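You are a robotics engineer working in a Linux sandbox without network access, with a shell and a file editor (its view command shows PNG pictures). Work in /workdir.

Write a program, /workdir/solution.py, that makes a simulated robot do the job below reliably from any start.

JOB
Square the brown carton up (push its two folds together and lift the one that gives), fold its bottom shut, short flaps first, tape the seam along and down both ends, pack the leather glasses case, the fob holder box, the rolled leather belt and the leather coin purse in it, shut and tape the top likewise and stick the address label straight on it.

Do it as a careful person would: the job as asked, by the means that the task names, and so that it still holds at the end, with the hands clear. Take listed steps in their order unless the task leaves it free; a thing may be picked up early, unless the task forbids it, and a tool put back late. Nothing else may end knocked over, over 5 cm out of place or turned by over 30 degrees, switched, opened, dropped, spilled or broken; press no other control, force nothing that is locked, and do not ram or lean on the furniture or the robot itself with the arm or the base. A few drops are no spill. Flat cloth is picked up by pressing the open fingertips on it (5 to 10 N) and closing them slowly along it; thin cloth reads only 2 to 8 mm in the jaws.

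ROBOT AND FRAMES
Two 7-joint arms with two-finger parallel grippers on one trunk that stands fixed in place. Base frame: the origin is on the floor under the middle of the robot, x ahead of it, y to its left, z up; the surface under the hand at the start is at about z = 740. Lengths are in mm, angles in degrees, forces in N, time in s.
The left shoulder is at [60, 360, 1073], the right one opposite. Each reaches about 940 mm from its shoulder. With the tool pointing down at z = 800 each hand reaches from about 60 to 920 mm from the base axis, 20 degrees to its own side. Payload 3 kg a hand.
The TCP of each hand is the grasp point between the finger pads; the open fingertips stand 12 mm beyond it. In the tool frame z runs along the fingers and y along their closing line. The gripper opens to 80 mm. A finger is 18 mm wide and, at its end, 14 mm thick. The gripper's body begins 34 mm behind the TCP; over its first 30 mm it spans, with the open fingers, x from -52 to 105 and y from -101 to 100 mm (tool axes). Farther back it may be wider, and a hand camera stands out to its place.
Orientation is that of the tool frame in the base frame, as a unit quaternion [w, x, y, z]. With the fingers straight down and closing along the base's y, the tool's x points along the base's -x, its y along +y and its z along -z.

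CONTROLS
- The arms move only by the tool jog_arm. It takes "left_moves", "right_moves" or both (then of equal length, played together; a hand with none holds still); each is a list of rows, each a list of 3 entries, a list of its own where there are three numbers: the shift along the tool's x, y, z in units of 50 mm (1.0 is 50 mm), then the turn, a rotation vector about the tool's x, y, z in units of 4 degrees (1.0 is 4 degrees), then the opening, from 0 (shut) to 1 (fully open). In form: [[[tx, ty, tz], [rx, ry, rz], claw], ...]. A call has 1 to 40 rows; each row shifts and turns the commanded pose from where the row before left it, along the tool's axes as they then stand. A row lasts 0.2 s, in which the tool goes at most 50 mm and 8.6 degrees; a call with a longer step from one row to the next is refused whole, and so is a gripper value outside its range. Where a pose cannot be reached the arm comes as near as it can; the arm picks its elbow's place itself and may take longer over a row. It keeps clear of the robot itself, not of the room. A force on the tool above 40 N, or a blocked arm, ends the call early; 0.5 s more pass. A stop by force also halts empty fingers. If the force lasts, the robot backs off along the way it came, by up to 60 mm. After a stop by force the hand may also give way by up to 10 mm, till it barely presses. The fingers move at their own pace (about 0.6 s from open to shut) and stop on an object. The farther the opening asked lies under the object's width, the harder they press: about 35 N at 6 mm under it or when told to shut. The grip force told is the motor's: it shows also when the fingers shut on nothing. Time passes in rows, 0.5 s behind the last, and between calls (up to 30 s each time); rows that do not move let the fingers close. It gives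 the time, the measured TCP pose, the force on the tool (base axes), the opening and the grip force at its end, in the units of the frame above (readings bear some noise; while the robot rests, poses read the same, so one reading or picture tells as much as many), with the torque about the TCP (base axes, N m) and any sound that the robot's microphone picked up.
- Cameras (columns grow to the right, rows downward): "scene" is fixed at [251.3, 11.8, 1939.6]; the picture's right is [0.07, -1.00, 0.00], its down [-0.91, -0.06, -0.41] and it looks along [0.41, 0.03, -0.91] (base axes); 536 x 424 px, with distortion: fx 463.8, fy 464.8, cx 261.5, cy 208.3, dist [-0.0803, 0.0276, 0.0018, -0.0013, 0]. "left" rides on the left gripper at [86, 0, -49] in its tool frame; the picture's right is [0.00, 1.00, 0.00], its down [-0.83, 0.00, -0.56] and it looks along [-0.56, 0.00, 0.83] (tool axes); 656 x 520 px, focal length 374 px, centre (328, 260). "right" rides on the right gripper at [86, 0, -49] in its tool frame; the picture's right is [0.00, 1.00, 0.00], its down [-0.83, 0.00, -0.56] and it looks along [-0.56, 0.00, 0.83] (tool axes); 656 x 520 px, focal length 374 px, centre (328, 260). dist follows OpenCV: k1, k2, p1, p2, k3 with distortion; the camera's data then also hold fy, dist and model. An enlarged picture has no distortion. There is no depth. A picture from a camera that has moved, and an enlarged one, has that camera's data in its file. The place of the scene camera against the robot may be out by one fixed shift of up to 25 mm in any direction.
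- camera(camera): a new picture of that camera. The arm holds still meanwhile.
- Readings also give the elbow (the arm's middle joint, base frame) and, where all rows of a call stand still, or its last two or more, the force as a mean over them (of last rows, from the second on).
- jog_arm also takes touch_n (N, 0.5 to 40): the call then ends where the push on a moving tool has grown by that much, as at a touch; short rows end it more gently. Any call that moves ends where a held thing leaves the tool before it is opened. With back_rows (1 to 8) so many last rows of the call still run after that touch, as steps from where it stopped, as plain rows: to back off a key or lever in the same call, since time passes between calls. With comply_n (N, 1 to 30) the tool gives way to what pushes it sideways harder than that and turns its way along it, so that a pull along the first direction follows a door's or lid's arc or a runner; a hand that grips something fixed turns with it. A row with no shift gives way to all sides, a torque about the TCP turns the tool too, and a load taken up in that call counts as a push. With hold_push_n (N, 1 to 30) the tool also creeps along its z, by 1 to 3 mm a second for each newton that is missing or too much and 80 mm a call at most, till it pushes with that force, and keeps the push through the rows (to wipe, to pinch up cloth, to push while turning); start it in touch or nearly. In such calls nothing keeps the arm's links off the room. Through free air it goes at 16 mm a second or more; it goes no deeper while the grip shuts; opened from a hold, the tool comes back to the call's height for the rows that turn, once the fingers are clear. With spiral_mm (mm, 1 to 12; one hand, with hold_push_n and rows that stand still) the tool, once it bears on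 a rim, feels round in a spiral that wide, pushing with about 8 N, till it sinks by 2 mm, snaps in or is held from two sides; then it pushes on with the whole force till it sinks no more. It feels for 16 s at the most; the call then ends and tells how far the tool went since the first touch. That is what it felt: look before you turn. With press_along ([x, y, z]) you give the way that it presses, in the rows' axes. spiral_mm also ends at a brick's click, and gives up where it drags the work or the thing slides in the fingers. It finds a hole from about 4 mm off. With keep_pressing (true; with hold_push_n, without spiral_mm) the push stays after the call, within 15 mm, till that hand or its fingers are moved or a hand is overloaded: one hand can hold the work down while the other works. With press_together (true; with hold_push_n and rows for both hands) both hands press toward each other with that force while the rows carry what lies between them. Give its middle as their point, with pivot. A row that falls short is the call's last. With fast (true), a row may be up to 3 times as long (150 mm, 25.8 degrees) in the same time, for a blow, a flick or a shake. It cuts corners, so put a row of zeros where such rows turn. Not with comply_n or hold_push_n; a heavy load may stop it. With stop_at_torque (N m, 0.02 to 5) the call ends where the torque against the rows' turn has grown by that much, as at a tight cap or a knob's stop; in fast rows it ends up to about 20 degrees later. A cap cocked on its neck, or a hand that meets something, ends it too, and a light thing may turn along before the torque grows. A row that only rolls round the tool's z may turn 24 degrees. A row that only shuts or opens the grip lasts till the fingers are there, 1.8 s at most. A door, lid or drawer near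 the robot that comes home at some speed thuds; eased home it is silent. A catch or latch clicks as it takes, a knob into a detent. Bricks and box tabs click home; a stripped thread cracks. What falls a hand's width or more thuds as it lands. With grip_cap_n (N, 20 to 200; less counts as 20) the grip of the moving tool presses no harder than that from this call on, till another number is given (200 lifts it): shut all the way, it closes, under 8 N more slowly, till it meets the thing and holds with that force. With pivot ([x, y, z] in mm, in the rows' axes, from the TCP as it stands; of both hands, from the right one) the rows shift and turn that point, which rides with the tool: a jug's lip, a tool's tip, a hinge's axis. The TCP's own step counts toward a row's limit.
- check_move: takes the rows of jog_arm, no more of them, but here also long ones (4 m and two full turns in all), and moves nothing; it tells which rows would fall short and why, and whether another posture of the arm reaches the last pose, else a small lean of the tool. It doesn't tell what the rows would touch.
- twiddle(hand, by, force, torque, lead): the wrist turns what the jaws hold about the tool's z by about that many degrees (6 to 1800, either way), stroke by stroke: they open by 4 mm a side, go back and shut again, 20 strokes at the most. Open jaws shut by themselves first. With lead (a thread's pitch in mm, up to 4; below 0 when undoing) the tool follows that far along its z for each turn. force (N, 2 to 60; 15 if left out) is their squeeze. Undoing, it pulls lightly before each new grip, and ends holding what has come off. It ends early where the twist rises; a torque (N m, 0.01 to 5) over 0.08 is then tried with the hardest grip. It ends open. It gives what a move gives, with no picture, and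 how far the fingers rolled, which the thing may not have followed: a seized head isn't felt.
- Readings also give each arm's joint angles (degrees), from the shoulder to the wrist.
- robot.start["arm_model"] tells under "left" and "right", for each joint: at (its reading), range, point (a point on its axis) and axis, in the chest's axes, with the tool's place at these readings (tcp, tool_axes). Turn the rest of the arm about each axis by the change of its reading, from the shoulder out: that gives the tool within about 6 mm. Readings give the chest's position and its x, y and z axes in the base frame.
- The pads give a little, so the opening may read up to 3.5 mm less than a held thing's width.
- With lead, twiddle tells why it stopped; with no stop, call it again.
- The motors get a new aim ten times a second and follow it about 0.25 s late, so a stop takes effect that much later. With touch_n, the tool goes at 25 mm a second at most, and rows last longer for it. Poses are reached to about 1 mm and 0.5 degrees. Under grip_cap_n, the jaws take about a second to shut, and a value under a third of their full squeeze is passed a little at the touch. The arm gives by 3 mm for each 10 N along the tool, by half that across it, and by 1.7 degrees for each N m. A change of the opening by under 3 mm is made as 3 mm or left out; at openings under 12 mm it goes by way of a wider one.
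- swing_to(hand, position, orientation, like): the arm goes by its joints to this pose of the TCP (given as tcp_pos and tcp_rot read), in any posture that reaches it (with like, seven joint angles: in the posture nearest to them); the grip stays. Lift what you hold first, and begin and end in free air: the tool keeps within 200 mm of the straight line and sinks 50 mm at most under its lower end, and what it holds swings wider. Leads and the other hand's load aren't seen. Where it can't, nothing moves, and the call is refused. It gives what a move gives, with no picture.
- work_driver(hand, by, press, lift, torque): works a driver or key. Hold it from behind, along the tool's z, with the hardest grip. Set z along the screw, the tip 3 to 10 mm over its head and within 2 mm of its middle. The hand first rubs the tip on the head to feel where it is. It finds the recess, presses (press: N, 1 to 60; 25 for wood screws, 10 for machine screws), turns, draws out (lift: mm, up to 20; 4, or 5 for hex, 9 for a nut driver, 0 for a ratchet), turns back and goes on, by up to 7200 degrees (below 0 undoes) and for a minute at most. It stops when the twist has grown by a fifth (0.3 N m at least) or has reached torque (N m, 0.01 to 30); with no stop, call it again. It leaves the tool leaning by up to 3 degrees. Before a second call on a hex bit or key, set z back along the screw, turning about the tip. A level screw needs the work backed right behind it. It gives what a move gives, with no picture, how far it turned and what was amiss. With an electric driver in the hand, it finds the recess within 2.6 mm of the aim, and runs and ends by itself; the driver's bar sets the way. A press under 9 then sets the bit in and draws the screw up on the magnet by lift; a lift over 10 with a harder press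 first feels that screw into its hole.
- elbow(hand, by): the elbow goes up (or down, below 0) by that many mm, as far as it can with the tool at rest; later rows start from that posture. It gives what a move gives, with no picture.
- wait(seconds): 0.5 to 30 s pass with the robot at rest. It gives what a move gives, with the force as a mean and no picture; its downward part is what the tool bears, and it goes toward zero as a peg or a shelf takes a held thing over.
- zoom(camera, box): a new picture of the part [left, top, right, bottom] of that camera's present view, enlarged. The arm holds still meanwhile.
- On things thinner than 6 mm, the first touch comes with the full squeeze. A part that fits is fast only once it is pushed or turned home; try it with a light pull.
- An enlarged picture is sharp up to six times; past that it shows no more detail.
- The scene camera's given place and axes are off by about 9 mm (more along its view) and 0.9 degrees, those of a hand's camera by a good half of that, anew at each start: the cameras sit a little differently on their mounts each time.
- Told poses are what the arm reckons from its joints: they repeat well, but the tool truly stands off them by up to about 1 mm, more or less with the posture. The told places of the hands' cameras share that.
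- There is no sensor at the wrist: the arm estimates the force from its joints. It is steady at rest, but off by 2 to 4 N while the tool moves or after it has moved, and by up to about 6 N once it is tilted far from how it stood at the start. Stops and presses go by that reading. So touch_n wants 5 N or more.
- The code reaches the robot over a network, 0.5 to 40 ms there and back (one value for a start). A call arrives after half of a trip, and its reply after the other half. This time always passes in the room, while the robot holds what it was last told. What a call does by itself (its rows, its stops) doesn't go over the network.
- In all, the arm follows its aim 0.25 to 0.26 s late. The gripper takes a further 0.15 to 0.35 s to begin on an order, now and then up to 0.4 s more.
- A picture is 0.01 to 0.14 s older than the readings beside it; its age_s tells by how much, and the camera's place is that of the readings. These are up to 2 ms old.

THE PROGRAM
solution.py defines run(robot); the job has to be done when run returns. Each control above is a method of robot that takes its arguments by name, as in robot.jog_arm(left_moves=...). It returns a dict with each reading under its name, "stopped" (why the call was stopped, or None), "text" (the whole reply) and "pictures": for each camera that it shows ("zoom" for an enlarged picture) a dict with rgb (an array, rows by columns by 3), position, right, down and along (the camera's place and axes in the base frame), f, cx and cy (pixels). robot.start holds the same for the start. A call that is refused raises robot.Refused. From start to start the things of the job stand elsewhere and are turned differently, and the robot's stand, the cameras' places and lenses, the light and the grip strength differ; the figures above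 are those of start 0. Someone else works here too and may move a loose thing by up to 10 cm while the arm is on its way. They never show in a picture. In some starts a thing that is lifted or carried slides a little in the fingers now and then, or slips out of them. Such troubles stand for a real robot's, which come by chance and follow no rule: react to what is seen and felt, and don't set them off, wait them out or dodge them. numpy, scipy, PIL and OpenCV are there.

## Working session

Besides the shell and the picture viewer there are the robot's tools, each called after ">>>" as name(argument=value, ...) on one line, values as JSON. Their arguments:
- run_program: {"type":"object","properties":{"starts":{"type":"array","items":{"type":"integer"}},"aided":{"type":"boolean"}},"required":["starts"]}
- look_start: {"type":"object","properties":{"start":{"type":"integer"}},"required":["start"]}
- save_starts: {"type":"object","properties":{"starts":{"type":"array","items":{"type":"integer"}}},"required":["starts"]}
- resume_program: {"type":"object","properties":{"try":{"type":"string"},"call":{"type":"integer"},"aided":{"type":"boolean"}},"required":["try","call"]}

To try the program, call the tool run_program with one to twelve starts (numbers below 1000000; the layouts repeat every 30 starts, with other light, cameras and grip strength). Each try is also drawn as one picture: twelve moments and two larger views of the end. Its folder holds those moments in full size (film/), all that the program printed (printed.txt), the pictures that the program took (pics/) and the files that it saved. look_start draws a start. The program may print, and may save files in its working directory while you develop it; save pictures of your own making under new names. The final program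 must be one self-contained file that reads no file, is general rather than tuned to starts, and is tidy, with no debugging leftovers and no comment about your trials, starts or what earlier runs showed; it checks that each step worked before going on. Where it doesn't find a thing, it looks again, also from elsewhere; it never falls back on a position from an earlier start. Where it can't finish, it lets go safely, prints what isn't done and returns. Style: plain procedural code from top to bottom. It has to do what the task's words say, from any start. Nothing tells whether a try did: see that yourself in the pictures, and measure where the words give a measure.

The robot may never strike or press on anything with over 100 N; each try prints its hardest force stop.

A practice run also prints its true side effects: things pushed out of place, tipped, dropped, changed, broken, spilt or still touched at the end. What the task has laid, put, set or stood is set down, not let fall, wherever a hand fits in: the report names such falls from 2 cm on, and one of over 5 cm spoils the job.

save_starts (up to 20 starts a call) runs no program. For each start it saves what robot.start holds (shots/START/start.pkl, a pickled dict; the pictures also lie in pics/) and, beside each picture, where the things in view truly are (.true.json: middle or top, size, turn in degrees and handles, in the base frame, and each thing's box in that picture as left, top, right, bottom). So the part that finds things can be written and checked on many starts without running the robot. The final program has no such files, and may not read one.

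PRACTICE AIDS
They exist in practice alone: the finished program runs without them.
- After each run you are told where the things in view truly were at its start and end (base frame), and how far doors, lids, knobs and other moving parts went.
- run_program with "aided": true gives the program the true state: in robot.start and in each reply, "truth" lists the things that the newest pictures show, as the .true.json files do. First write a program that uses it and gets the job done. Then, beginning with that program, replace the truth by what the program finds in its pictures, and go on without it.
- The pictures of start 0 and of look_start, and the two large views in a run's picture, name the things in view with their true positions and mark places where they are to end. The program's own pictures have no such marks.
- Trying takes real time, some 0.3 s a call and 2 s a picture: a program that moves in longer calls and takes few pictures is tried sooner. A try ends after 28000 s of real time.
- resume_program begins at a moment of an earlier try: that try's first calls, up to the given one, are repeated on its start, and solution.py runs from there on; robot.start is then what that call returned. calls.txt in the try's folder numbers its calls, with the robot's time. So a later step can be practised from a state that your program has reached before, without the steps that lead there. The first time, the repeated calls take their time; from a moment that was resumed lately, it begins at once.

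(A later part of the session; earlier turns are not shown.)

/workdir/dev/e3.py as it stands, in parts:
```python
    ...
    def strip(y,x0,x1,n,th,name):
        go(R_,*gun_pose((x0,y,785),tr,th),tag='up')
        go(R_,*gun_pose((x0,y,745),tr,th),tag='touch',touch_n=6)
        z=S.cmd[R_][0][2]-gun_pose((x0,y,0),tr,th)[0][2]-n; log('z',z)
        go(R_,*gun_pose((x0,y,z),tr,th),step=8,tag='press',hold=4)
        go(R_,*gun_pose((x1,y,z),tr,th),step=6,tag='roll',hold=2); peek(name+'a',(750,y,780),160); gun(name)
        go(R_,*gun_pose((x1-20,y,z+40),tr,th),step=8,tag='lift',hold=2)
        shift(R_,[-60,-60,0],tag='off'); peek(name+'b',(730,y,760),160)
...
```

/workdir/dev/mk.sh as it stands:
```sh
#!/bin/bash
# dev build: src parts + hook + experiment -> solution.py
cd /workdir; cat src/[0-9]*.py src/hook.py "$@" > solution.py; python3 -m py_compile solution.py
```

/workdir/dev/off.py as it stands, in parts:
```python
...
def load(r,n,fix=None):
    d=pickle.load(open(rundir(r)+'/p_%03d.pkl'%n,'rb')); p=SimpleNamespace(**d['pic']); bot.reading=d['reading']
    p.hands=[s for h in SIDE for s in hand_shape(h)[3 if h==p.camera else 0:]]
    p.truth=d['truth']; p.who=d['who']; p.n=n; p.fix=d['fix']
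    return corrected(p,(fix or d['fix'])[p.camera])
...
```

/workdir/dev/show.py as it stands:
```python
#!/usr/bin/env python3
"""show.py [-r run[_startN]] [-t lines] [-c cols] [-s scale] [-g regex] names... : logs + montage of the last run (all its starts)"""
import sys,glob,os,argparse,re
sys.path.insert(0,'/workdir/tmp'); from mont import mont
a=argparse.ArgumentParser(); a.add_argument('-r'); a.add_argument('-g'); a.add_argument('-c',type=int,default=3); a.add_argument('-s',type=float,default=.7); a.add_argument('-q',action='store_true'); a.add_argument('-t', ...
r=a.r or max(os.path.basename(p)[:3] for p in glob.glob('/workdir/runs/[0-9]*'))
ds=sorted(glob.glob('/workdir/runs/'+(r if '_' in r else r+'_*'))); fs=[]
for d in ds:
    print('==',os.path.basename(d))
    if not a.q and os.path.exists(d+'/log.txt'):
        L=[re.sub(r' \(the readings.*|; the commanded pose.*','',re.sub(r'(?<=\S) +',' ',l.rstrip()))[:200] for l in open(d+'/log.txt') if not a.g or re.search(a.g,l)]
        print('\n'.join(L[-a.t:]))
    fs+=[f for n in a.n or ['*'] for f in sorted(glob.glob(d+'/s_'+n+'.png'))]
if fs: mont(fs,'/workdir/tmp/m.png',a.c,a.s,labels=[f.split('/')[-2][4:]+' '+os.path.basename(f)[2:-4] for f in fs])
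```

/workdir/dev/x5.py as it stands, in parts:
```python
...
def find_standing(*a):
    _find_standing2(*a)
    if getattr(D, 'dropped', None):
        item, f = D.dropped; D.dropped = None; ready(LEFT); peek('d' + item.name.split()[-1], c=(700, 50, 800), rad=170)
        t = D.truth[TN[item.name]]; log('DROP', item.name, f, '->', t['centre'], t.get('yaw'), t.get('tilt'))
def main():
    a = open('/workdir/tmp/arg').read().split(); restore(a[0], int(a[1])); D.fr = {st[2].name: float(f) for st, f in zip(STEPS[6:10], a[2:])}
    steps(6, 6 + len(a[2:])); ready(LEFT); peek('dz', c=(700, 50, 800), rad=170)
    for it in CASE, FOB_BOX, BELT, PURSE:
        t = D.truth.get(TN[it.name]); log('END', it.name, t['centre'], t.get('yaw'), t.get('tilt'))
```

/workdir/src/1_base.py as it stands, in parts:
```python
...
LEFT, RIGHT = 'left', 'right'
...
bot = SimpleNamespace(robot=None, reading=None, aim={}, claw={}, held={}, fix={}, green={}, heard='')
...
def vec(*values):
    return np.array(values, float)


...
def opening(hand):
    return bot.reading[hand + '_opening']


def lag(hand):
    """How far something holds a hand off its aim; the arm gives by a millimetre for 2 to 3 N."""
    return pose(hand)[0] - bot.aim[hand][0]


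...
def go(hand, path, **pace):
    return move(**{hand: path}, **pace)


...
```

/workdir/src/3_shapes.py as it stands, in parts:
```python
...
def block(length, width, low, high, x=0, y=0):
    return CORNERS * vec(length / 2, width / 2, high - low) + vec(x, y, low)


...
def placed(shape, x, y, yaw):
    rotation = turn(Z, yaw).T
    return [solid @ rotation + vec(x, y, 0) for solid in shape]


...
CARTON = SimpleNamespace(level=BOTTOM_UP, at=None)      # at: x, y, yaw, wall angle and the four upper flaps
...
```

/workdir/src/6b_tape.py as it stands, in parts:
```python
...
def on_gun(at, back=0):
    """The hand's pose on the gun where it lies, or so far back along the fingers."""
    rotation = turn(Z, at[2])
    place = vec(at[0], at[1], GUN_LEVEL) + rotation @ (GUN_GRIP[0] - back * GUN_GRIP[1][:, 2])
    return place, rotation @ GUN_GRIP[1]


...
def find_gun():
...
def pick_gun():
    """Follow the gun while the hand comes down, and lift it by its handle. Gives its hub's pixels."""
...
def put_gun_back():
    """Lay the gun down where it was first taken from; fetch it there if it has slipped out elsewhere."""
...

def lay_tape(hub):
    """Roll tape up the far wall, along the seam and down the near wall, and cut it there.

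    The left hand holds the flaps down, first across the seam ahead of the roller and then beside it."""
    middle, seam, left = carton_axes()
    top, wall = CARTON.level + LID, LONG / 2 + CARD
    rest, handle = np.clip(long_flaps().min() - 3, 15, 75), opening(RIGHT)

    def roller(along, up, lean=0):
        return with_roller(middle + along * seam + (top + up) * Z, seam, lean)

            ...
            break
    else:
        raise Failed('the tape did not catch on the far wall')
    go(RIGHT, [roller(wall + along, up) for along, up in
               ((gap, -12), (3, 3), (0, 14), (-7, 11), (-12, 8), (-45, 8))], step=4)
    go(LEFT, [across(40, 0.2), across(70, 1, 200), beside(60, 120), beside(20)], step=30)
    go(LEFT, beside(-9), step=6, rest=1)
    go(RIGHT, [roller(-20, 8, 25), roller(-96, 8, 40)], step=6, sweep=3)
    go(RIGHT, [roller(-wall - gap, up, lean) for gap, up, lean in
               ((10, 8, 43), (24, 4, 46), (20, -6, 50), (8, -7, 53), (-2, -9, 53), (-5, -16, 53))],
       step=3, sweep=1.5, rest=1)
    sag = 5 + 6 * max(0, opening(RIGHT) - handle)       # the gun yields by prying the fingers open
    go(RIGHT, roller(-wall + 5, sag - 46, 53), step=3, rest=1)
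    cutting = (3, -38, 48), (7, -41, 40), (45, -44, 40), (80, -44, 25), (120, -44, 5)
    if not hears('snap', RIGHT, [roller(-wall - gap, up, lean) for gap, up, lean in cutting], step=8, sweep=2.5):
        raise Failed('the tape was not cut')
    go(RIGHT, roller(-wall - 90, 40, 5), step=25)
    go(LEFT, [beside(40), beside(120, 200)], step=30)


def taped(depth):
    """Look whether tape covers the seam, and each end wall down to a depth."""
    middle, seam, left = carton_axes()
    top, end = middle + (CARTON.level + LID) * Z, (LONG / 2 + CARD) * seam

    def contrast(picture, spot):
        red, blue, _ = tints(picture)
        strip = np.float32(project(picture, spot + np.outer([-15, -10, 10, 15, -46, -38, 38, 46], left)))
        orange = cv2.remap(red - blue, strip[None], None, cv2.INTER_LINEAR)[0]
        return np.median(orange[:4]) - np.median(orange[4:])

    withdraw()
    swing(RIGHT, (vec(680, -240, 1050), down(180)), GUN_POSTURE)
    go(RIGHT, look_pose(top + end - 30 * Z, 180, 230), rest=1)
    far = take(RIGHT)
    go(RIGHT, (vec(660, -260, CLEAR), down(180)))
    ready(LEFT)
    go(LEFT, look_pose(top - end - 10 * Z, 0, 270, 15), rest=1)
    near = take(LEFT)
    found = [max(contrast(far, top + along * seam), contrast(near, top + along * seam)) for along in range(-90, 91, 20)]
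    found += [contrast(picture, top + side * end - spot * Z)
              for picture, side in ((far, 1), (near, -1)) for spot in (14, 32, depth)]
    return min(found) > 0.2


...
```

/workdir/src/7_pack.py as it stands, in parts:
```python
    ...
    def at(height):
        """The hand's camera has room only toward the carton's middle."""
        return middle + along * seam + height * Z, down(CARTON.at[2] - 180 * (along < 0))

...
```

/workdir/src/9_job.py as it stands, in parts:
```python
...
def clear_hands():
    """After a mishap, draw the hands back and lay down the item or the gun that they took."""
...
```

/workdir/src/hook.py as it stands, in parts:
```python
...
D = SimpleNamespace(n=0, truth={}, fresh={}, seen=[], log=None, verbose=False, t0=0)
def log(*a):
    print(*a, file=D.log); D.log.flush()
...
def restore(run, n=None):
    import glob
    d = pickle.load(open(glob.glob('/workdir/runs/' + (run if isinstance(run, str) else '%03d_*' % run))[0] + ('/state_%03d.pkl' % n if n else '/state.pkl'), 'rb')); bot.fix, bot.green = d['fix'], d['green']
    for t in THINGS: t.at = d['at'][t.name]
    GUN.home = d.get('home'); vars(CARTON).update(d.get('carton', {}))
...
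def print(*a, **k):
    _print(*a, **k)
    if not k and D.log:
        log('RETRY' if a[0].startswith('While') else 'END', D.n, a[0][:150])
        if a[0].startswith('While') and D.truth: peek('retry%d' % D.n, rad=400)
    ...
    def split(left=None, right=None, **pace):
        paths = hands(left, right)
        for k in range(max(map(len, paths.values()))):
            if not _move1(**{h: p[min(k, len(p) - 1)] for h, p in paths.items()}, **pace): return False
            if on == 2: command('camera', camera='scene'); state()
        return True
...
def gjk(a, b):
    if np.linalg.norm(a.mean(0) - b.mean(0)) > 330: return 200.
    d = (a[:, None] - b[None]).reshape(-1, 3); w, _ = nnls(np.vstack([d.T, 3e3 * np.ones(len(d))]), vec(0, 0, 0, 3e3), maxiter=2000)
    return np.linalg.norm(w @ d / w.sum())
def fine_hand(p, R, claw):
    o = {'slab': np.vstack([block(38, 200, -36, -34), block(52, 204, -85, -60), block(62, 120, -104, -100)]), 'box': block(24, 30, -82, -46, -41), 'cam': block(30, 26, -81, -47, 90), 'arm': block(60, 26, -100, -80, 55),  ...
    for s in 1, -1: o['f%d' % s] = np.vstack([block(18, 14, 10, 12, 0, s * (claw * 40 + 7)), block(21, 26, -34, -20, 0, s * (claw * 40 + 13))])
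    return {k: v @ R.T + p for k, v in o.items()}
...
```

View /workdir/tmp/m.png

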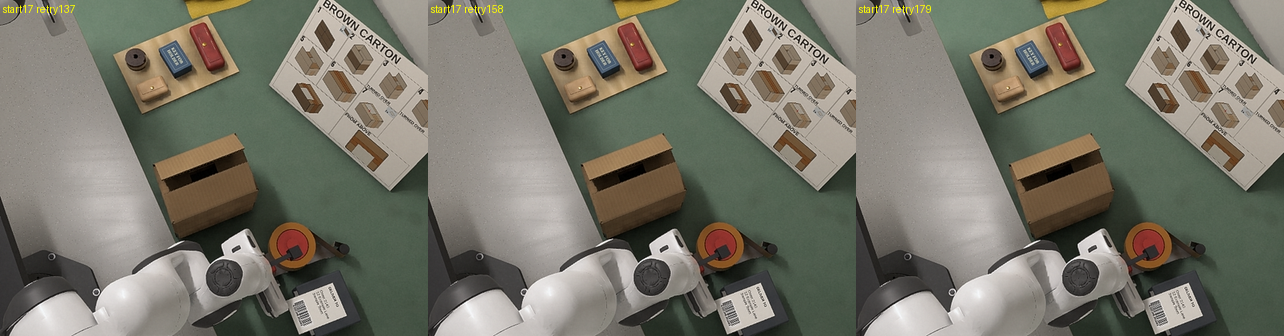

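```bash
cd /workdir; cat > tmp/feed.py <<'E'
import json,glob,sys,numpy as np
src=''.join(open(f).read() for f in sorted(glob.glob('src/[0-9]*.py')))+open('src/hook.py').read(); exec(src)
for s in range(30):
    T={}
    for f in glob.glob(f'shots/{s}/**/*.true.json',recursive=True):
        d=json.load(open(f)); d=d if isinstance(d,list) else d.get('things',d.get('truth'))
        for t in d: T[t['name']]=t
    if s==17: print(T.get('label feeder'),T.get('address label'))
    g,l=T.get('red tape gun'),T.get('address label')
    if not(g and l): print(s,'-',end='; '); continue
    p,R=on_gun(vec(*g['centre'][:2],g['yaw'])); h=fine_hand(p,R,.7)
    lab=placed([block(114,76,815,815.2)],*l['centre'][:2],l['yaw']+90)[0]
    fe=placed([block(110,90,740,814,26)],*l['centre'][:2],l['yaw']+90)[0]
    print(s,'%.0f/%.0f'%(min(gjk(v,lab) for v in h.values()),min(gjk(v,fe) for v in h.values())),end='; ')
E
python3 tmp/feed.py; python3 dev/show.py -r 115_start19 -t 400 zzz | cut -c1-170 | awk '/taped 176/{f=1} f' | grep -E 'lay_tape:11(8[2-9])|snap|taped|standing|STAGE' | head -36; grep -n -B1 -A12 'def rounded' /dev/null; ls runs/115_start19/pics | tr '\n' ' ' | cut -c1-900
```

```text
0 39/31; 1 33/60; 2 46/74; 3 30/57; 4 29/57; 5 88/103; 6 53/81; 7 30/58; 8 38/31; 9 31/59; 10 13/39; 11 43/70; 12 25/45; 13 17/44; 14 59/82; 15 81/107; 16 -; None {'name': 'address label', 'centre': [753.0, -390.0, 815.0], 'size': [76.0, 114.0, 0.0], 'yaw': -95.0, 'tilt': 0, 'foot_top_z': [814.0, 816.0]}
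17 0/21; 18 54/62; 19 -; 20 21/48; 21 62/55; 22 17/28; 23 43/58; 24 60/84; 25 26/54; 26 10/37; 27 13/40; 28 13/40; 29 13/40;   taped 176 False [72 69 68 69 71 73 73 72 72 77 69 66 65 0 1 0]
203 lay_tape:1183 r (423 -21 1027) e(-3 -0 -1) F(-6 0 -2) o24 [ 30 -13 7 154 135 44 -206]
204 lay_tape:1187 r (423 -22 1012) e(-2 -0 -1) F(-3 0 -2) o24 [ 24 -11 12 154 137 46 -208]
  ! 205 ['heard: snap']
  see 218 standing [648 -36 -4 87 90 90 86 90] q1.6 err [ 1. -0.5] yaw 0.2 ang 87 bb=90 fb=90 lb=90 rb=90
  taped 226 False [71 70 68 69 72 74 73 74 70 79 69 68 66 0 0 0]
253 lay_tape:1183 r (424 -21 1027) e(-2 0 -1) F(-5 -0 -2) o24 [ 30 -13 7 153 136 44 -206]
254 lay_tape:1187 r (425 -21 1013) e(-2 0 -0) F(-5 0 -2) o24 [ 24 -11 12 154 137 46 -208]
  ! 255 ['heard: snap']
  see 268 standing [649 -36 -4 87 90 90 85 90] q1.6 err [ 0.6 -0.6] yaw -0.6 ang 87 bb=90 fb=90 lb=90 rb=90
  taped 276 False [73 70 68 70 71 73 74 75 72 79 70 69 69 0 1 1]
303 lay_tape:1183 r (425 -22 1028) e(-2 0 0) F(-6 1 -4) o24 [ 30 -13 7 153 135 44 -206]
304 lay_tape:1187 r (426 -21 1014) e(-2 0 -1) F(-4 -0 -3) o24 [ 29 -11 7 154 136 45 -208]
  ! 305 ['heard: snap']
  see 318 standing [650 -36 -3 87 90 90 84 90] q1.6 err [0.6 0.1] yaw -0.5 ang 87 bb=90 fb=90 lb=90 rb=90
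  taped 326 True [73 70 68 71 71 72 73 72 72 78 68 66 66 92 91 91]
STAGE 326 tape the bottom True
  see 345 standing [649 -35 0 93 3 0 0 0] q1.6 err [ 0.3 -0.4] yaw -0.2 ang 87 bb=90 fb=90
  see 355 standing [649 -33 0 93 -61 1 -58 0] q1.6 err [1.4 2. ] yaw -0.2 ang 87 bb=90 bt=-57 fb=90 ft=-57
STAGE 355 turn the carton over True
STAGE 373 pack the glasses case True
STAGE 391 pack the fob holder box True
STAGE 409 pack the belt True
STAGE 427 pack the coin purse True
  see 432 standing [653 -32 0 93 -61 0 -57 -1] q1.7 err [1.8 2.6] yaw -0.4 ang 87 bb=90 bt=-57 fb=90 ft=-57
  see 441 standing [652 -33 -1 93 -2 -1 -8 -1] q1.6 err [ 1. -0.4] yaw -0.6 ang 87 bb=90 bt=-4 fb=90 ft=-6
  see 468 standing [651 -35 0 93 45 90 44 90] q1.7 err [ 0.2 -0.2] yaw -0.4 ang 87 bb=90 bt=43 fb=90 ft=43 lb=89 lt=88 rt=88
STAGE 468 fold the top shut True
495 lay_tape:1183 r (426 -34 958) e(-2 -1 -1) F(-3 1 -4) o24 [ -44 -10 77 155 134 61 -208]
496 lay_tape:1187 r (426 -33 945) e(-2 0 -1) F(-5 1 -3) o24 [ -57 -14 90 156 136 65 -207]
  ! 497 ['heard: snap']
  see 510 standing [651 -35 -1 93 85 90 90 90] q1.7 err [ 0.7 -0.3] yaw -0.5 ang 87 bb=90 bt=90 fb=90 ft=90 lt=90 rt=90
  taped 518 True [ 71 67 64 64 67 70 73 72 71 72 72 70 64 105 105 101]
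STAGE 518 tape the top True
STAGE 533 peel the label True
  see 556 standing [649 -36 0 93 85 90 90 90] q1.6 err [ 0. -0.3] yaw -0.3 ang 87 bb=90 bt=90 fb=90 ft=90 lt=89 rt=89
000_left.json 000_left.png 000_right.json 000_right.png 000_scene.json 000_scene.png 004_left.json 004_left.png 007_left.json 007_left.png 009_left.json 009_left.png 012_left.json 012_left.png 014_left.json 014_left.png 016_left.json 016_left.png 020_right.json 020_right.png 022_right.json 022_right.png 025_right.json 025_right.png 027_right.json 027_right.png 029_right.json 029_right.png 032_right.json 032_right.png 038_left.json 038_left.png 039_right.json 039_right.png 051_left.json 051_left.png 052_right.json 052_right.png 070_left.json 070_left.png 071_right.json 071_right.png 088_left.json 088_left.png 089_right.json 089_right.png 109_left.json 109_left.png 110_right.json 110_right.png 123_left.json 123_left.png 124_right.json 124_right.png 155_left.json 155_left.png 156_right.json 156_right.png 162_right.json 162_right.png 164_right.json 164_right.png 166_right.json 166_right.png 
```

```bash
cd /workdir; sed -n 147,156p runs/115_start19/calls.txt | cut -c1-260; for s in 10 12 14 15 16 17 18 20 21; do echo "-- $s"; grep -E 'lay_tape:118[37]' runs/115_start$s/log.txt | sed -E 's/ +/ /g' | cut -c1-62 | tr '\n' '|'; echo; done; python3 dev/show.py -q -r 115_start19 -c 4 -s 0.8 'near*' 'far*'
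```

```text
147 376.7 s jog_arm
148 383.0 s jog_arm
149 388.7 s jog_arm
150 390.4 s jog_arm
151 399.0 s jog_arm
152 401.1 s jog_arm
153 408.6 s jog_arm
154 410.3 s jog_arm
155 416.8 s jog_arm
156 418.1 s jog_arm
-- 10
197 lay_tape:1183 r (421 -19 1026) e(-2 -0 -1) F(-7 1 -3) o23 |198 lay_tape:1187 r (420 -20 1009) e(-3 -1 -2) F(-5 -3 -3) o23|413 lay_tape:1183 r (426 -35 958) e(-3 0 -1) F(-8 -2 -3) o23 [|414 lay_tape:1187 r (426 -35 941) e(-3 0 -1) F(-7 -4 -3) o23 [|
-- 12
153 lay_tape:1183 r (419 -21 1026) e(-3 1 -1) F(-6 -1 -0) o23 |154 lay_tape:1187 r (420 -21 1006) e(-3 0 -1) F(-5 -2 -1) o23 |345 lay_tape:1183 r (425 -39 958) e(-3 -0 -1) F(-6 -2 -1) o23 |346 lay_tape:1187 r (424 -38 939) e(-3 0 -1) F(-4 -3 -0) o23 [|
-- 14
153 lay_tape:1183 r (423 -20 1027) e(-3 -0 -1) F(-2 0 -6) o24 |154 lay_tape:1187 r (424 -20 1011) e(-2 -0 -1) F(-2 1 -7) o24 |345 lay_tape:1183 r (429 -35 957) e(-2 -0 -1) F(-2 -2 -6) o24 |346 lay_tape:1187 r (429 -35 944) e(-2 -1 -1) F(-1 -1 -5) o24 |
-- 15
153 lay_tape:1183 r (418 -15 1027) e(-4 1 -1) F(-5 2 -2) o22 [|154 lay_tape:1187 r (418 -15 1004) e(-4 -0 -1) F(-4 2 -4) o22 |345 lay_tape:1183 r (422 -38 957) e(-3 -0 -1) F(-5 1 -4) o22 [|346 lay_tape:1187 r (422 -38 935) e(-4 -0 -1) F(-4 2 -2) o23 [|
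-- 16
166 lay_tape:1183 r (421 -20 1027) e(-3 -0 -1) F(-7 -4 2) o24 |167 lay_tape:1187 r (421 -20 1011) e(-3 0 -1) F(-8 -2 1) o24 [|358 lay_tape:1183 r (427 -34 957) e(-3 -0 -1) F(-7 -5 1) o24 [|359 lay_tape:1187 r (427 -35 942) e(-3 -1 -1) F(-6 -5 1) o24 [|
-- 17
216 lay_tape:1183 r (420 -26 1028) e(-4 0 -0) F(-8 0 -2) o22 [|217 lay_tape:1187 r (420 -26 1005) e(-4 -0 -0) F(-7 -1 -3) o22|408 lay_tape:1183 r (419 -34 956) e(-4 0 -3) F(-8 -0 -3) o22 [|409 lay_tape:1187 r (419 -34 934) e(-4 0 -2) F(-8 1 -0) o22 [ |
-- 18
166 lay_tape:1183 r (419 -21 1027) e(-3 -0 -1) F(-5 -0 0) o23 |167 lay_tape:1187 r (419 -22 1006) e(-3 -1 -1) F(-4 1 -0) o23 |358 lay_tape:1183 r (419 -35 957) e(-3 -0 -1) F(-4 -0 -0) o23 |359 lay_tape:1187 r (419 -36 937) e(-3 -0 -1) F(-3 -3 -0) o23 |
-- 20
166 lay_tape:1183 r (419 -17 1027) e(-2 0 -1) F(-10 1 -1) o23 |167 lay_tape:1187 r (420 -17 1007) e(-2 -0 -1) F(-8 -0 -1) o23|358 lay_tape:1183 r (421 -40 958) e(-2 -0 -1) F(-8 -0 -2) o23 |359 lay_tape:1187 r (421 -40 941) e(-2 -1 -1) F(-8 -1 -2) o23 |
-- 21
176 lay_tape:1183 r (419 -22 1027) e(-3 -1 -1) F(-4 1 -4) o22 |177 lay_tape:1187 r (419 -22 1005) e(-3 -1 -0) F(-6 1 -4) o23 |368 lay_tape:1183 r (417 -43 957) e(-4 -1 -1) F(-5 -2 -2) o22 |369 lay_tape:1187 r (417 -43 935) e(-4 -1 -2) F(-3 -1 -3) o22 |
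== 115_start19
```

```bash
cd /workdir; cat > tmp/gf.py <<'E'
import glob,pickle,numpy as np
for d in sorted(glob.glob('runs/115_*')+glob.glob('runs/107_*')+glob.glob('runs/105_*')):
    o=[]
    for f in sorted(glob.glob(d+'/p_*.pkl')):
        p=pickle.load(open(f,'rb'))
        if p['who'].startswith('held_hub'):
            r=p['reading']; o.append((r['right_gripper_force'],r['right_opening'],r['right_wrist_force'],r['right_torque']))
            if len(o)==2: break
    if o: print(d[5:],o[-1], open(d+'/log.txt').read().count('taped') )
E
python3 tmp/gf.py
```

```text
105_start11 (37.5, 22.1, [1.3, 1.3, -4.4], [-0.16, 0.1, -0.12]) 2
105_start13 (45.2, 22.0, [1.2, 0.9, -5.1], [-0.16, 0.02, 0.27]) 2
105_start4 (41.1, 22.0, [3.8, 1.6, -3.0], [-0.2, 0.05, 0.33]) 2
105_start8 (42.7, 21.9, [0.0, 0.1, -5.0], [0.17, 0.17, -0.11]) 3
107_start0 (34.9, 21.9, [-4.7, 0.1, -2.5], [-0.37, -0.29, -0.46]) 2
107_start1 (21.8, 22.0, [-0.3, 0.7, -2.8], [-0.2, 0.14, -0.06]) 3
107_start2 (32.3, 22.0, [-0.7, 1.3, -6.2], [0.15, 0.2, -0.12]) 3
107_start3 (29.7, 22.1, [-1.9, -1.6, -3.5], [-0.1, -0.14, 0.11]) 3
107_start5 (31.1, 22.1, [-2.4, -0.9, 4.5], [-0.18, 0.27, 0.05]) 3
107_start6 (31.6, 22.0, [2.1, -0.2, -6.9], [0.24, -0.11, 0.15]) 2
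107_start7 (39.2, 22.0, [0.5, -1.0, -3.8], [-0.19, 0.24, 0.15]) 3
107_start9 (37.0, 22.0, [1.0, 4.7, -2.2], [-0.12, 0.23, -0.02]) 3
115_start10 (27.7, 22.0, [-0.4, 2.3, -2.1], [-0.56, -0.47, -0.08]) 3
115_start12 (31.7, 22.0, [-0.5, -0.7, -2.3], [-0.3, -0.05, -0.29]) 3
115_start14 (24.1, 22.0, [2.2, 0.3, -6.8], [-0.01, 0.32, 0.36]) 3
115_start15 (39.8, 22.0, [0.7, 0.6, -3.3], [0.04, 0.1, -0.16]) 3
115_start16 (31.4, 22.0, [-2.2, -3.1, -1.0], [-0.54, 0.28, -0.36]) 3
115_start17 (42.7, 22.0, [0.5, 0.6, -2.1], [-0.01, 0.28, 0.33]) 3
115_start18 (33.3, 22.0, [3.1, -1.0, -1.9], [-0.05, 0.27, 0.46]) 3
115_start19 (21.5, 22.0, [-1.8, 1.0, -3.6], [-0.2, -0.16, -0.18]) 6
115_start20 (29.5, 22.1, [-3.2, -0.3, -4.8], [0.08, 0.02, -0.16]) 3
115_start21 (36.4, 22.0, [2.8, 0.3, -5.0], [0.07, 0.2, 0.52]) 3
```

```bash
cd /workdir; cat > dev/x6.py <<'E'
# near-wall variants: tmp/arg: run call lean:gap ...
import inspect
def main():
    a = open('/workdir/tmp/arg').read().split(); restore(a[0], int(a[1]))
    src = open('/workdir/src/6b_tape.py').read(); src = src[src.index('def lay_tape'):src.index('def taped')]
    i, j = src.index('    go(RIGHT, [roller(-wall - gap, up, lean) for gap, up, lean in\n'), src.index('    cutting =')
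    src = src[:i] + '''    L, G = D.var
    def tell(tag, path, **k):
        bot.heard = ''; go(RIGHT, path, **k); log('V', tag, bot.heard.replace('heard:', '').strip(), 'e', lag(RIGHT), 'o', opening(RIGHT), np.round(bot.reading['right_joint angles']).astype(int), np.round(bot.reading['right_elbow']).astype(int))
    tell('round', [roller(-wall - gap, up, lean) for gap, up, lean in ((10, 8, 43), (24, 4, 46), (20, -6, L - 3), (8, -7, L))], step=3, sweep=1.5, rest=1)
    tell('push', [roller(-wall + 2, -9, L), roller(-wall - G, -16, L)], step=3, rest=1)
    sag = 5 + 6 * max(0, opening(RIGHT) - handle)
    tell('down', roller(-wall - G, sag - 46, L), step=3, rest=1)
''' + src[j:]
    exec(src, globals())
    find_gun(); hub = pick_gun()
    for v in a[2:]:
        D.var = [float(e) for e in v.split(':')]; log('V ---', v)
        try: lay_tape(hub)
        except Failed as e: log('V fail', e); break
        if v == a[2]:
            put_gun_back(); find_standing(*CARTON.at[:4], 90, 90, 90, 90); taped(52); find_gun(); hub = pick_gun()
E
echo 115_start19 126 64:-5 53:-5 53:-9 58:-5 70:-5 64:-2 > tmp/arg; ls runs/115_start19/state_1*; dev/mk.sh dev/x6.py
```

```text
runs/115_start19/state_126.pkl
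runs/115_start19/state_168.pkl
```

>>> resume_program(try="115_start19", call=126, aided=true)

```text
start 19: the program ran to its end; ended at 610 s after 105 calls; force stops 0; side effects: carton back bottom is still touched; carton front bottom is still touched; tape gun is still touched; picture: runs/116_start19/film.png
truly, at the start (base frame, mm): brown carton middle [728.0, 50.0, 742.0], turned -124.0 degrees; leather glasses case middle [834.0, 346.0, 761.0], turned -93.0 degrees; brown carton inside top [693.0, 73.0, 813.0], turned -124.0 degrees; fob holder box middle [739.0, 346.0, 763.0], turned -86.0 degrees; rolled leather belt middle [644.0, 395.0, 760.0], turned 120.0 degrees; leather coin purse middle [647.0, 295.0, 757.0], turned -2.0 degrees; address label middle [797.0, -409.0, 815.0], turned -80.0 degrees; brown carton right bottom flap middle [567.0, -47.0, 744.0], turned to -0.0 degrees (shut 90.0, open 0.0); brown carton back bottom flap middle [580.0, -20.0, 751.0], turned to 0.0 degrees (shut 90.0, open 0.0); brown carton right wall middle [633.0, -92.0, 744.0], turned to 2.0 degrees (shut 90.0, open 0.0); order board middle [739.0, 346.0, 743.0], turned -90.0 degrees; brown carton back wall middle [650.0, -67.0, 751.0], turned to 178.0 degrees (shut 90.0, open 0.0)
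truly, at the end (base frame, mm): brown carton middle [656.0, 35.0, 859.0], turned 177.0 degrees; leather glasses case middle [834.0, 346.0, 761.0], turned -93.0 degrees; brown carton inside top [652.0, -36.0, 901.0], turned 177.0 degrees; fob holder box middle [739.0, 346.0, 763.0], turned -86.0 degrees; rolled leather belt middle [644.0, 395.0, 760.0], turned 120.0 degrees; leather coin purse middle [647.0, 295.0, 757.0], turned -2.0 degrees; address label middle [797.0, -409.0, 815.0], turned -80.0 degrees; brown carton right bottom flap middle [582.0, -34.0, 903.0], turned to 90.0 degrees (shut 90.0, open 0.0); brown carton back bottom flap middle [643.0, -72.0, 907.0], turned to 90.3 degrees (shut 90.0, open 0.0); red tape gun middle [821.0, -47.0, 1000.0], turned -116.0 degrees; brown carton right wall middle [547.0, -31.0, 859.0], turned to 87.2 degrees (shut 90.0, open 0.0); brown carton front bottom flap middle [654.0, 0.0, 907.0], turned to 90.3 degrees (shut 90.0, open 0.0); brown carton back wall middle [641.0, -108.0, 859.0], turned to 92.8 degrees (shut 90.0, open 0.0); brown carton left bottom flap middle [715.0, -38.0, 903.0], turned to 90.0 degrees (shut 90.0, open 0.0); brown carton right top flap middle [547.0, -30.0, 779.0], turned to 0.1 degrees (shut 90.0, open 0.0); brown carton back top flap middle [641.0, -106.0, 775.0], turned to 2.7 degrees (shut 90.0, open 0.0)
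truly, parts that move: brown carton right bottom flap turns from 90 (shut) to 0 (open) degrees: -0 at the start, -0 to 117.7 on the way, 90 at the end; brown carton back bottom flap turns from 90 (shut) to 0 (open) degrees: 0 at the start, -6.1 to 90.3 on the way, 90.3 at the end; brown carton right wall turns from 90 (shut) to 0 (open) degrees: 2 at the start, 2 to 135 on the way, 87.2 at the end; brown carton back wall turns from 90 (shut) to 0 (open) degrees: 178 at the start, 45 to 178 on the way, 92.8 at the end; brown carton left bottom flap turns from 90 (shut) to 0 (open) degrees: 0 at the start, 0 to 117 on the way, 90 at the end; brown carton front bottom flap turns from 90 (shut) to 0 (open) degrees: 0 at the start, -5.5 to 90.4 on the way, 90.3 at the end; brown carton left wall turns from 90 (shut) to 0 (open) degrees: 2 at the start, 2 to 135 on the way, 87.2 at the end; brown carton left top flap turns from 90 (shut) to 0 (open) degrees: 0 at the start, 0 to 0 on the way, 0 at the end
```

```bash
cd /workdir; python3 dev/show.py -t 70 -g '^V|FAIL|taped|real|elbow' zzz | cut -c1-150
```

```text
== 116_start19
V --- 64:-5
V round rip e [-2.5 -0. -0.9] o 22.2 [ -16 -28 60 162 151 59 -208] [ -30 -260 1371]
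V push rip e [-3.9 0.1 -1.1] o 24.0 [ -24 -28 66 161 150 62 -208] [ -17 -244 1369]
V down rip e [-3.1 -0.4 -1.1] o 24.2 [ -29 -28 72 161 152 65 -208] [ -13 -229 1363]
  taped 51 True [74 71 69 70 72 74 76 74 73 77 71 69 67 96 97 93]
V --- 53:-5
V round e [-1.6 0.4 0.2] o 22.0 [ 31 -16 8 155 136 42 -205] [ 47 -355 1399]
V push e [-2.4 0.6 0.4] o 23.6 [ 30 -13 7 153 136 43 -206] [ 61 -347 1399]
V down e [-1.7 1.1 0. ] o 23.8 [ 24 -11 12 154 137 46 -208] [ 70 -336 1399]
V --- 53:-9
V round rip e [-1.8 -0.4 0.5] o 22.2 [ 28 -16 10 155 136 42 -204] [ 43 -352 1399]
V push rip e [-2. 0.6 0.4] o 24.4 [ 27 -13 10 153 135 44 -205] [ 62 -344 1399]
V down rip e [-1.8 0.3 0.7] o 24.4 [ 27 -11 10 153 136 45 -207] [ 70 -340 1399]
V --- 58:-5
V fail the tape gun slid in the fingers
real s 399 robot s 610 calls 105
```

```bash
cd /workdir
cat > dev/x6.py <<'E'
# near-wall variants: tmp/arg: run call lean:out:down ...
def main():
    a = open('/workdir/tmp/arg').read().split(); restore(a[0], int(a[1]))
    src = open('/workdir/src/6b_tape.py').read(); src = src[src.index('def lay_tape'):src.index('def taped')]
    i, j = src.index('    go(RIGHT, [roller(-wall - gap, up, lean) for gap, up, lean in\n'), src.index('    cutting =')
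    src = src[:i] + '''    L, O, DN = D.var; out = []
    def tell(tag, path, **k):
        bot.heard = ''; go(RIGHT, path, **k); out.append('%s:%s e%.1f o%.1f' % (tag, bot.heard.replace('heard:', '').replace(' ', ''), lag(RIGHT)[0], opening(RIGHT)))
    tell('round', [roller(-wall - gap, up, lean) for gap, up, lean in ((10, 8, 43), (24, 4, 46), (20, -6, L - 3))], step=3, sweep=1.5, rest=1)
    for gap, depth in (8, 12), (3, 12), (-1, 12), (-5, 12), (-5, 16), (-5, 30), (-5, 46):
        sag = 5 + 6 * max(0, opening(RIGHT) - handle)
        tell('%d/%d' % (gap, depth), roller(-wall - gap - O, sag - depth - DN * (depth < 40), L), step=3, rest=1)
    log('V', ' | '.join(out))
''' + src[j:]
    exec(src, globals())
    for v in a[2:]:
        D.var = [float(e) for e in v.split(':')]; log('V ---', v)
        find_gun(); lay_tape(pick_gun()); put_gun_back(); find_standing(*CARTON.at[:4], 90, 90, 90, 90)
        if v == a[2]: taped(52)
E
echo 115_start19 126 53:0:0 53:0:0 53:4:4 53:0:8 53:0:-4 53:0:0 > tmp/arg; dev/mk.sh dev/x6.py
```

```text
(no output)
```

>>> resume_program(try="115_start19", call=126, aided=true)

```text
start 19: the program ran to its end; ended at 1050 s after 312 calls; force stops 0; side effects: none; picture: runs/117_start19/film.png
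truly, at the start (base frame, mm): brown carton middle [728.0, 50.0, 742.0], turned -124.0 degrees; leather glasses case middle [834.0, 346.0, 761.0], turned -93.0 degrees; brown carton inside top [693.0, 73.0, 813.0], turned -124.0 degrees; fob holder box middle [739.0, 346.0, 763.0], turned -86.0 degrees; rolled leather belt middle [644.0, 395.0, 760.0], turned 120.0 degrees; leather coin purse middle [647.0, 295.0, 757.0], turned -2.0 degrees; address label middle [797.0, -409.0, 815.0], turned -80.0 degrees; brown carton right bottom flap middle [567.0, -47.0, 744.0], turned to -0.0 degrees (shut 90.0, open 0.0); brown carton back bottom flap middle [580.0, -20.0, 751.0], turned to 0.0 degrees (shut 90.0, open 0.0); brown carton right wall middle [633.0, -92.0, 744.0], turned to 2.0 degrees (shut 90.0, open 0.0); order board middle [739.0, 346.0, 743.0], turned -90.0 degrees; brown carton back wall middle [650.0, -67.0, 751.0], turned to 178.0 degrees (shut 90.0, open 0.0)
truly, at the end (base frame, mm): brown carton middle [657.0, 38.0, 859.0], turned 177.0 degrees; leather glasses case middle [834.0, 346.0, 761.0], turned -93.0 degrees; brown carton inside top [654.0, -34.0, 901.0], turned 177.0 degrees; fob holder box middle [739.0, 346.0, 763.0], turned -86.0 degrees; rolled leather belt middle [644.0, 395.0, 760.0], turned 120.0 degrees; leather coin purse middle [647.0, 295.0, 757.0], turned -2.0 degrees; address label middle [797.0, -409.0, 815.0], turned -80.0 degrees; brown carton right bottom flap middle [584.0, -32.0, 903.0], turned to 89.9 degrees (shut 90.0, open 0.0); brown carton right wall middle [549.0, -29.0, 859.0], turned to 87.2 degrees (shut 90.0, open 0.0); brown carton back bottom flap middle [646.0, -70.0, 907.0], turned to 90.3 degrees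 (shut 90.0, open 0.0); brown carton back wall middle [644.0, -105.0, 859.0], turned to 92.8 degrees (shut 90.0, open 0.0); brown carton front bottom flap middle [656.0, 2.0, 907.0], turned to 90.3 degrees (shut 90.0, open 0.0); brown carton left bottom flap middle [717.0, -35.0, 903.0], turned to 89.9 degrees (shut 90.0, open 0.0); brown carton right top flap middle [549.0, -29.0, 779.0], turned to 0.1 degrees (shut 90.0, open 0.0); red tape gun middle [743.0, -250.0, 769.0], turned 0.0 degrees; brown carton left wall middle [752.0, -39.0, 859.0], turned to 87.2 degrees (shut 90.0, open 0.0)
truly, parts that move: brown carton right bottom flap turns from 90 (shut) to 0 (open) degrees: -0 at the start, -0 to 90 on the way, 89.9 at the end; brown carton back bottom flap turns from 90 (shut) to 0 (open) degrees: 0 at the start, 0 to 90.3 on the way, 90.3 at the end; brown carton right wall turns from 90 (shut) to 0 (open) degrees: 2 at the start, 2 to 87.4 on the way, 87.2 at the end; brown carton back wall turns from 90 (shut) to 0 (open) degrees: 178 at the start, 92.6 to 178 on the way, 92.8 at the end; brown carton front bottom flap turns from 90 (shut) to 0 (open) degrees: 52.8 at the start, 52.8 to 90.3 on the way, 90.3 at the end; brown carton left bottom flap turns from 90 (shut) to 0 (open) degrees: 88.6 at the start, 88.6 to 90 on the way, 89.9 at the end; brown carton back top flap turns from 90 (shut) to 0 (open) degrees: 1.1 at the start, 1.1 to 2.2 on the way, 1.4 at the end; brown carton front top flap turns from 90 (shut) to 0 (open) degrees: 0.7 at the start, -0.5 to 0.8 on the way, 0.6 at the end
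```

```bash
cd /workdir; python3 dev/show.py -t 70 -g '^V|FAIL|taped|real|elbow' zzz | cut -c1-200
```

```text
== 117_start19
V --- 53:0:0
V round: e-1.8 o22.0 | 8/12: e-2.3 o22.2 | 3/12: e-2.7 o22.8 | -1/12: e-2.3 o23.4 | -5/12: e-2.0 o24.0 | -5/16: e-2.0 o24.0 | -5/30: e-2.3 o24.0 | -5/46: e-1.9 o24.0
  taped 56 False [74 71 69 72 72 75 75 74 73 79 71 68 68 0 0 0]
V --- 53:0:0
V round: e-1.2 o22.0 | 8/12: e-2.0 o22.0 | 3/12: e-1.8 o22.6 | -1/12: e-2.3 o23.2 | -5/12: e-2.0 o23.8 | -5/16: e-2.0 o23.8 | -5/30: e-1.6 o23.8 | -5/46: e-1.4 o24.0
  taped 112 False [74 72 70 72 74 74 76 74 72 80 72 69 68 1 0 0]
V --- 53:4:4
V round: e-1.1 o22.0 | 8/12: e-1.6 o22.0 | 3/12: e-2.1 o22.4 | -1/12: e-1.8 o22.8 | -5/12: e-2.5 o23.2 | -5/16: e-2.3 o23.2 | -5/30: e-1.9 o23.4 | -5/46: e-1.6 o23.4
V --- 53:0:8
V round: e-0.9 o22.0 | 8/12: e-1.4 o22.0 | 3/12: e-2.2 o22.6 | -1/12: e-1.9 o23.2 | -5/12: e-1.6 o23.8 | -5/16: e-1.7 o23.8 | -5/30: e-1.5 o23.8 | -5/46: e-1.5 o23.8
V --- 53:0:-4
V round: e-1.0 o22.0 | 8/12: e-2.5 o22.0 | 3/12: e-2.9 o22.6 | -1/12: e-3.2 o23.2 | -5/12: e-2.6 o23.8 | -5/16: e-2.6 o23.8 | -5/30: e-2.2 o23.8 | -5/46: e-2.1 o24.0
V --- 53:0:0
V round: e-1.9 o22.0 | 8/12: e-2.3 o22.0 | 3/12: e-2.8 o22.8 | -1/12: e-3.1 o23.2 | -5/12: e-3.0 o23.8 | -5/16: e-3.0 o23.8 | -5/30: e-2.5 o24.0 | -5/46: e-2.7 o24.0
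  taped 312 False [76 72 70 72 73 76 76 74 75 80 70 68 67 -1 0 1]
real s 1015 robot s 1050 calls 312
```

```bash
cd /workdir
cat > dev/x6.py <<'E'
# near-wall variants: tmp/arg: run call names...
VAR = dict(   # legs of (waypoints, step, sweep), final lean
 narrow=([(((6, 7, 44), (13, 1, 48), (11, -6, 51), (4, -8, 53)), 3, 1.5), (((-2, -9, 53), (-5, -14, 53)), 3, 1.5)], 53),
 narrowpause=([(((6, 7, 44), (13, 1, 48), (15, -6, 51)), 3, 1.5), (((4, -8, 53),), 3, 1.5), (((-2, -9, 53), (-5, -14, 53)), 3, 1.5)], 53),
 widefast=([(((10, 8, 43), (24, 4, 46), (20, -6, 50), (4, -7, 53)), 9, 4), (((-2, -9, 53), (-5, -14, 53)), 3, 1.5)], 53),
 bump=([(((10, 8, 43), (24, 4, 46), (20, -6, 53)), 3, 1.5), (((-4, -7, 53),), 12, 4), (((-5, -14, 53),), 3, 1.5)], 53),
 l60=([(((10, 8, 43), (24, 4, 46), (20, -6, 60)), 3, 1.5), (((8, -7, 60),), 3, 1.5), (((-2, -9, 60), (-5, -14, 60)), 3, 1.5)], 60),
 l66=([(((10, 8, 43), (24, 4, 46), (20, -6, 66)), 3, 1.5), (((8, -7, 66),), 3, 1.5), (((-2, -9, 66), (-5, -14, 66)), 3, 1.5)], 66),
)
def main():
    a = open('/workdir/tmp/arg').read().split(); restore(a[0], int(a[1]))
    src = open('/workdir/src/6b_tape.py').read(); src = src[src.index('def lay_tape'):src.index('def taped')]
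    i, j = src.index('    go(RIGHT, [roller(-wall - gap, up, lean) for gap, up, lean in\n'), src.index('    cutting =')
    src = src[:i] + '''    legs, L = VAR[D.var]; out = []
    def tell(path, **k):
        bot.heard = ''; go(RIGHT, path, **k); out.append('%s e%.1f,%.1f o%.1f' % (bot.heard.replace('heard:', '').replace(' ', ''), *lag(RIGHT)[::2], opening(RIGHT)))
    for pts, step, sweep in legs: tell([roller(-wall - gap, up, lean) for gap, up, lean in pts], step=step, sweep=sweep, rest=1)
    sag = 5 + 6 * max(0, opening(RIGHT) - handle)
    tell(roller(-wall + 5, sag - 46, L), step=3, rest=1)
    log('V', D.var, ' | '.join(out))
''' + src[j:]
    exec(src, globals())
    for v in a[2:]:
        D.var = v
        try: find_gun(); lay_tape(pick_gun()); put_gun_back()
        except Failed as e: log('V fail', v, e); clear_hands()
        find_standing(*CARTON.at[:4], 90, 90, 90, 90)
E
echo 115_start19 126 narrow narrowpause widefast bump l60 l66 narrow widefast l60 > tmp/arg; dev/mk.sh dev/x6.py
```

```text
(no output)
```

>>> resume_program(try="115_start19", call=126, aided=true)

```text
start 19: the program ran to its end; ended at 1278 s after 393 calls; force stops 0; side effects: none; picture: runs/118_start19/film.png
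truly, at the start (base frame, mm): brown carton middle [728.0, 50.0, 742.0], turned -124.0 degrees; leather glasses case middle [834.0, 346.0, 761.0], turned -93.0 degrees; brown carton inside top [693.0, 73.0, 813.0], turned -124.0 degrees; fob holder box middle [739.0, 346.0, 763.0], turned -86.0 degrees; rolled leather belt middle [644.0, 395.0, 760.0], turned 120.0 degrees; leather coin purse middle [647.0, 295.0, 757.0], turned -2.0 degrees; address label middle [797.0, -409.0, 815.0], turned -80.0 degrees; brown carton right bottom flap middle [567.0, -47.0, 744.0], turned to -0.0 degrees (shut 90.0, open 0.0); brown carton back bottom flap middle [580.0, -20.0, 751.0], turned to 0.0 degrees (shut 90.0, open 0.0); brown carton right wall middle [633.0, -92.0, 744.0], turned to 2.0 degrees (shut 90.0, open 0.0); order board middle [739.0, 346.0, 743.0], turned -90.0 degrees; brown carton back wall middle [650.0, -67.0, 751.0], turned to 178.0 degrees (shut 90.0, open 0.0)
truly, at the end (base frame, mm): brown carton middle [658.0, 36.0, 859.0], turned 177.0 degrees; leather glasses case middle [834.0, 346.0, 761.0], turned -93.0 degrees; brown carton inside top [655.0, -36.0, 901.0], turned 177.0 degrees; fob holder box middle [739.0, 346.0, 763.0], turned -86.0 degrees; rolled leather belt middle [644.0, 395.0, 760.0], turned 120.0 degrees; leather coin purse middle [647.0, 295.0, 757.0], turned -2.0 degrees; address label middle [797.0, -409.0, 815.0], turned -80.0 degrees; brown carton back bottom flap middle [646.0, -71.0, 907.0], turned to 90.3 degrees (shut 90.0, open 0.0); brown carton front bottom flap middle [656.0, 0.0, 907.0], turned to 90.3 degrees (shut 90.0, open 0.0); brown carton right bottom flap middle [585.0, -34.0, 903.0], turned to 90.0 degrees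 (shut 90.0, open 0.0); brown carton left bottom flap middle [718.0, -37.0, 903.0], turned to 90.0 degrees (shut 90.0, open 0.0); brown carton back wall middle [645.0, -107.0, 859.0], turned to 92.8 degrees (shut 90.0, open 0.0); brown carton right wall middle [550.0, -31.0, 859.0], turned to 87.2 degrees (shut 90.0, open 0.0); brown carton left wall middle [753.0, -41.0, 859.0], turned to 87.2 degrees (shut 90.0, open 0.0); brown carton back top flap middle [645.0, -106.0, 775.0], turned to 1.2 degrees (shut 90.0, open 0.0); brown carton front top flap middle [658.0, 36.0, 775.0], turned to 0.2 degrees (shut 90.0, open 0.0)
truly, parts that move: brown carton right bottom flap turns from 90 (shut) to 0 (open) degrees: -0 at the start, -0 to 90 on the way, 90 at the end; brown carton back bottom flap turns from 90 (shut) to 0 (open) degrees: 0 at the start, 0 to 90.3 on the way, 90.3 at the end; brown carton right wall turns from 90 (shut) to 0 (open) degrees: 2 at the start, 2 to 87.4 on the way, 87.2 at the end; brown carton back wall turns from 90 (shut) to 0 (open) degrees: 178 at the start, 92.6 to 178 on the way, 92.8 at the end; brown carton front bottom flap turns from 90 (shut) to 0 (open) degrees: 52.8 at the start, 52.8 to 90.3 on the way, 90.3 at the end; brown carton left bottom flap turns from 90 (shut) to 0 (open) degrees: 88.6 at the start, 88.6 to 90 on the way, 90 at the end; brown carton back top flap turns from 90 (shut) to 0 (open) degrees: 1.1 at the start, 1.1 to 1.9 on the way, 1.2 at the end; brown carton front top flap turns from 90 (shut) to 0 (open) degrees: 0.7 at the start, -1.4 to 0.7 on the way, 0.2 at the end
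```

```bash
cd /workdir; python3 dev/show.py -t 70 -g '^V|FAIL|taped|real|elbow' zzz | cut -c1-200
```

```text
== 118_start19
V narrow e-2.1,-0.4 o22.6 | rip e-2.2,-0.9 o23.8 | e-2.3,-0.8 o23.8
V narrowpause e-1.4,-0.2 o22.0 | e-2.1,0.0 o22.6 | e-2.4,-0.5 o23.8 | e-2.0,-0.7 o23.8
V widefast e-1.8,-1.0 o22.6 | e-1.7,-0.2 o23.8 | e-1.3,-1.0 o24.0
V bump e-1.1,1.0 o22.0 | e-2.5,0.4 o23.6 | e-2.1,0.2 o23.8 | e-1.5,-0.1 o24.0
V l60 e-0.6,-0.2 o22.0 | rip e-2.1,-1.0 o22.2 | rip e-1.6,-1.0 o24.2 | rip e-1.7,-0.6 o24.4
V l66 e-1.0,-0.8 o22.0 | rip e-2.5,-0.7 o22.0 | rip e-1.9,-1.2 o24.4 | rip e-2.0,-0.4 o24.4
V narrow e-2.8,-0.7 o22.6 | e-2.4,-0.6 o23.8 | e-2.2,-0.5 o23.8
V widefast rip e-2.2,-0.3 o22.6 | e-2.4,-0.1 o23.8 | e-2.1,-0.3 o23.8
V l60 e-1.2,0.0 o22.0 | rip e-2.0,-0.6 o22.2 | rip e-2.1,-0.5 o24.0 | rip e-1.5,-0.6 o24.2
real s 1257 robot s 1278 calls 393
```

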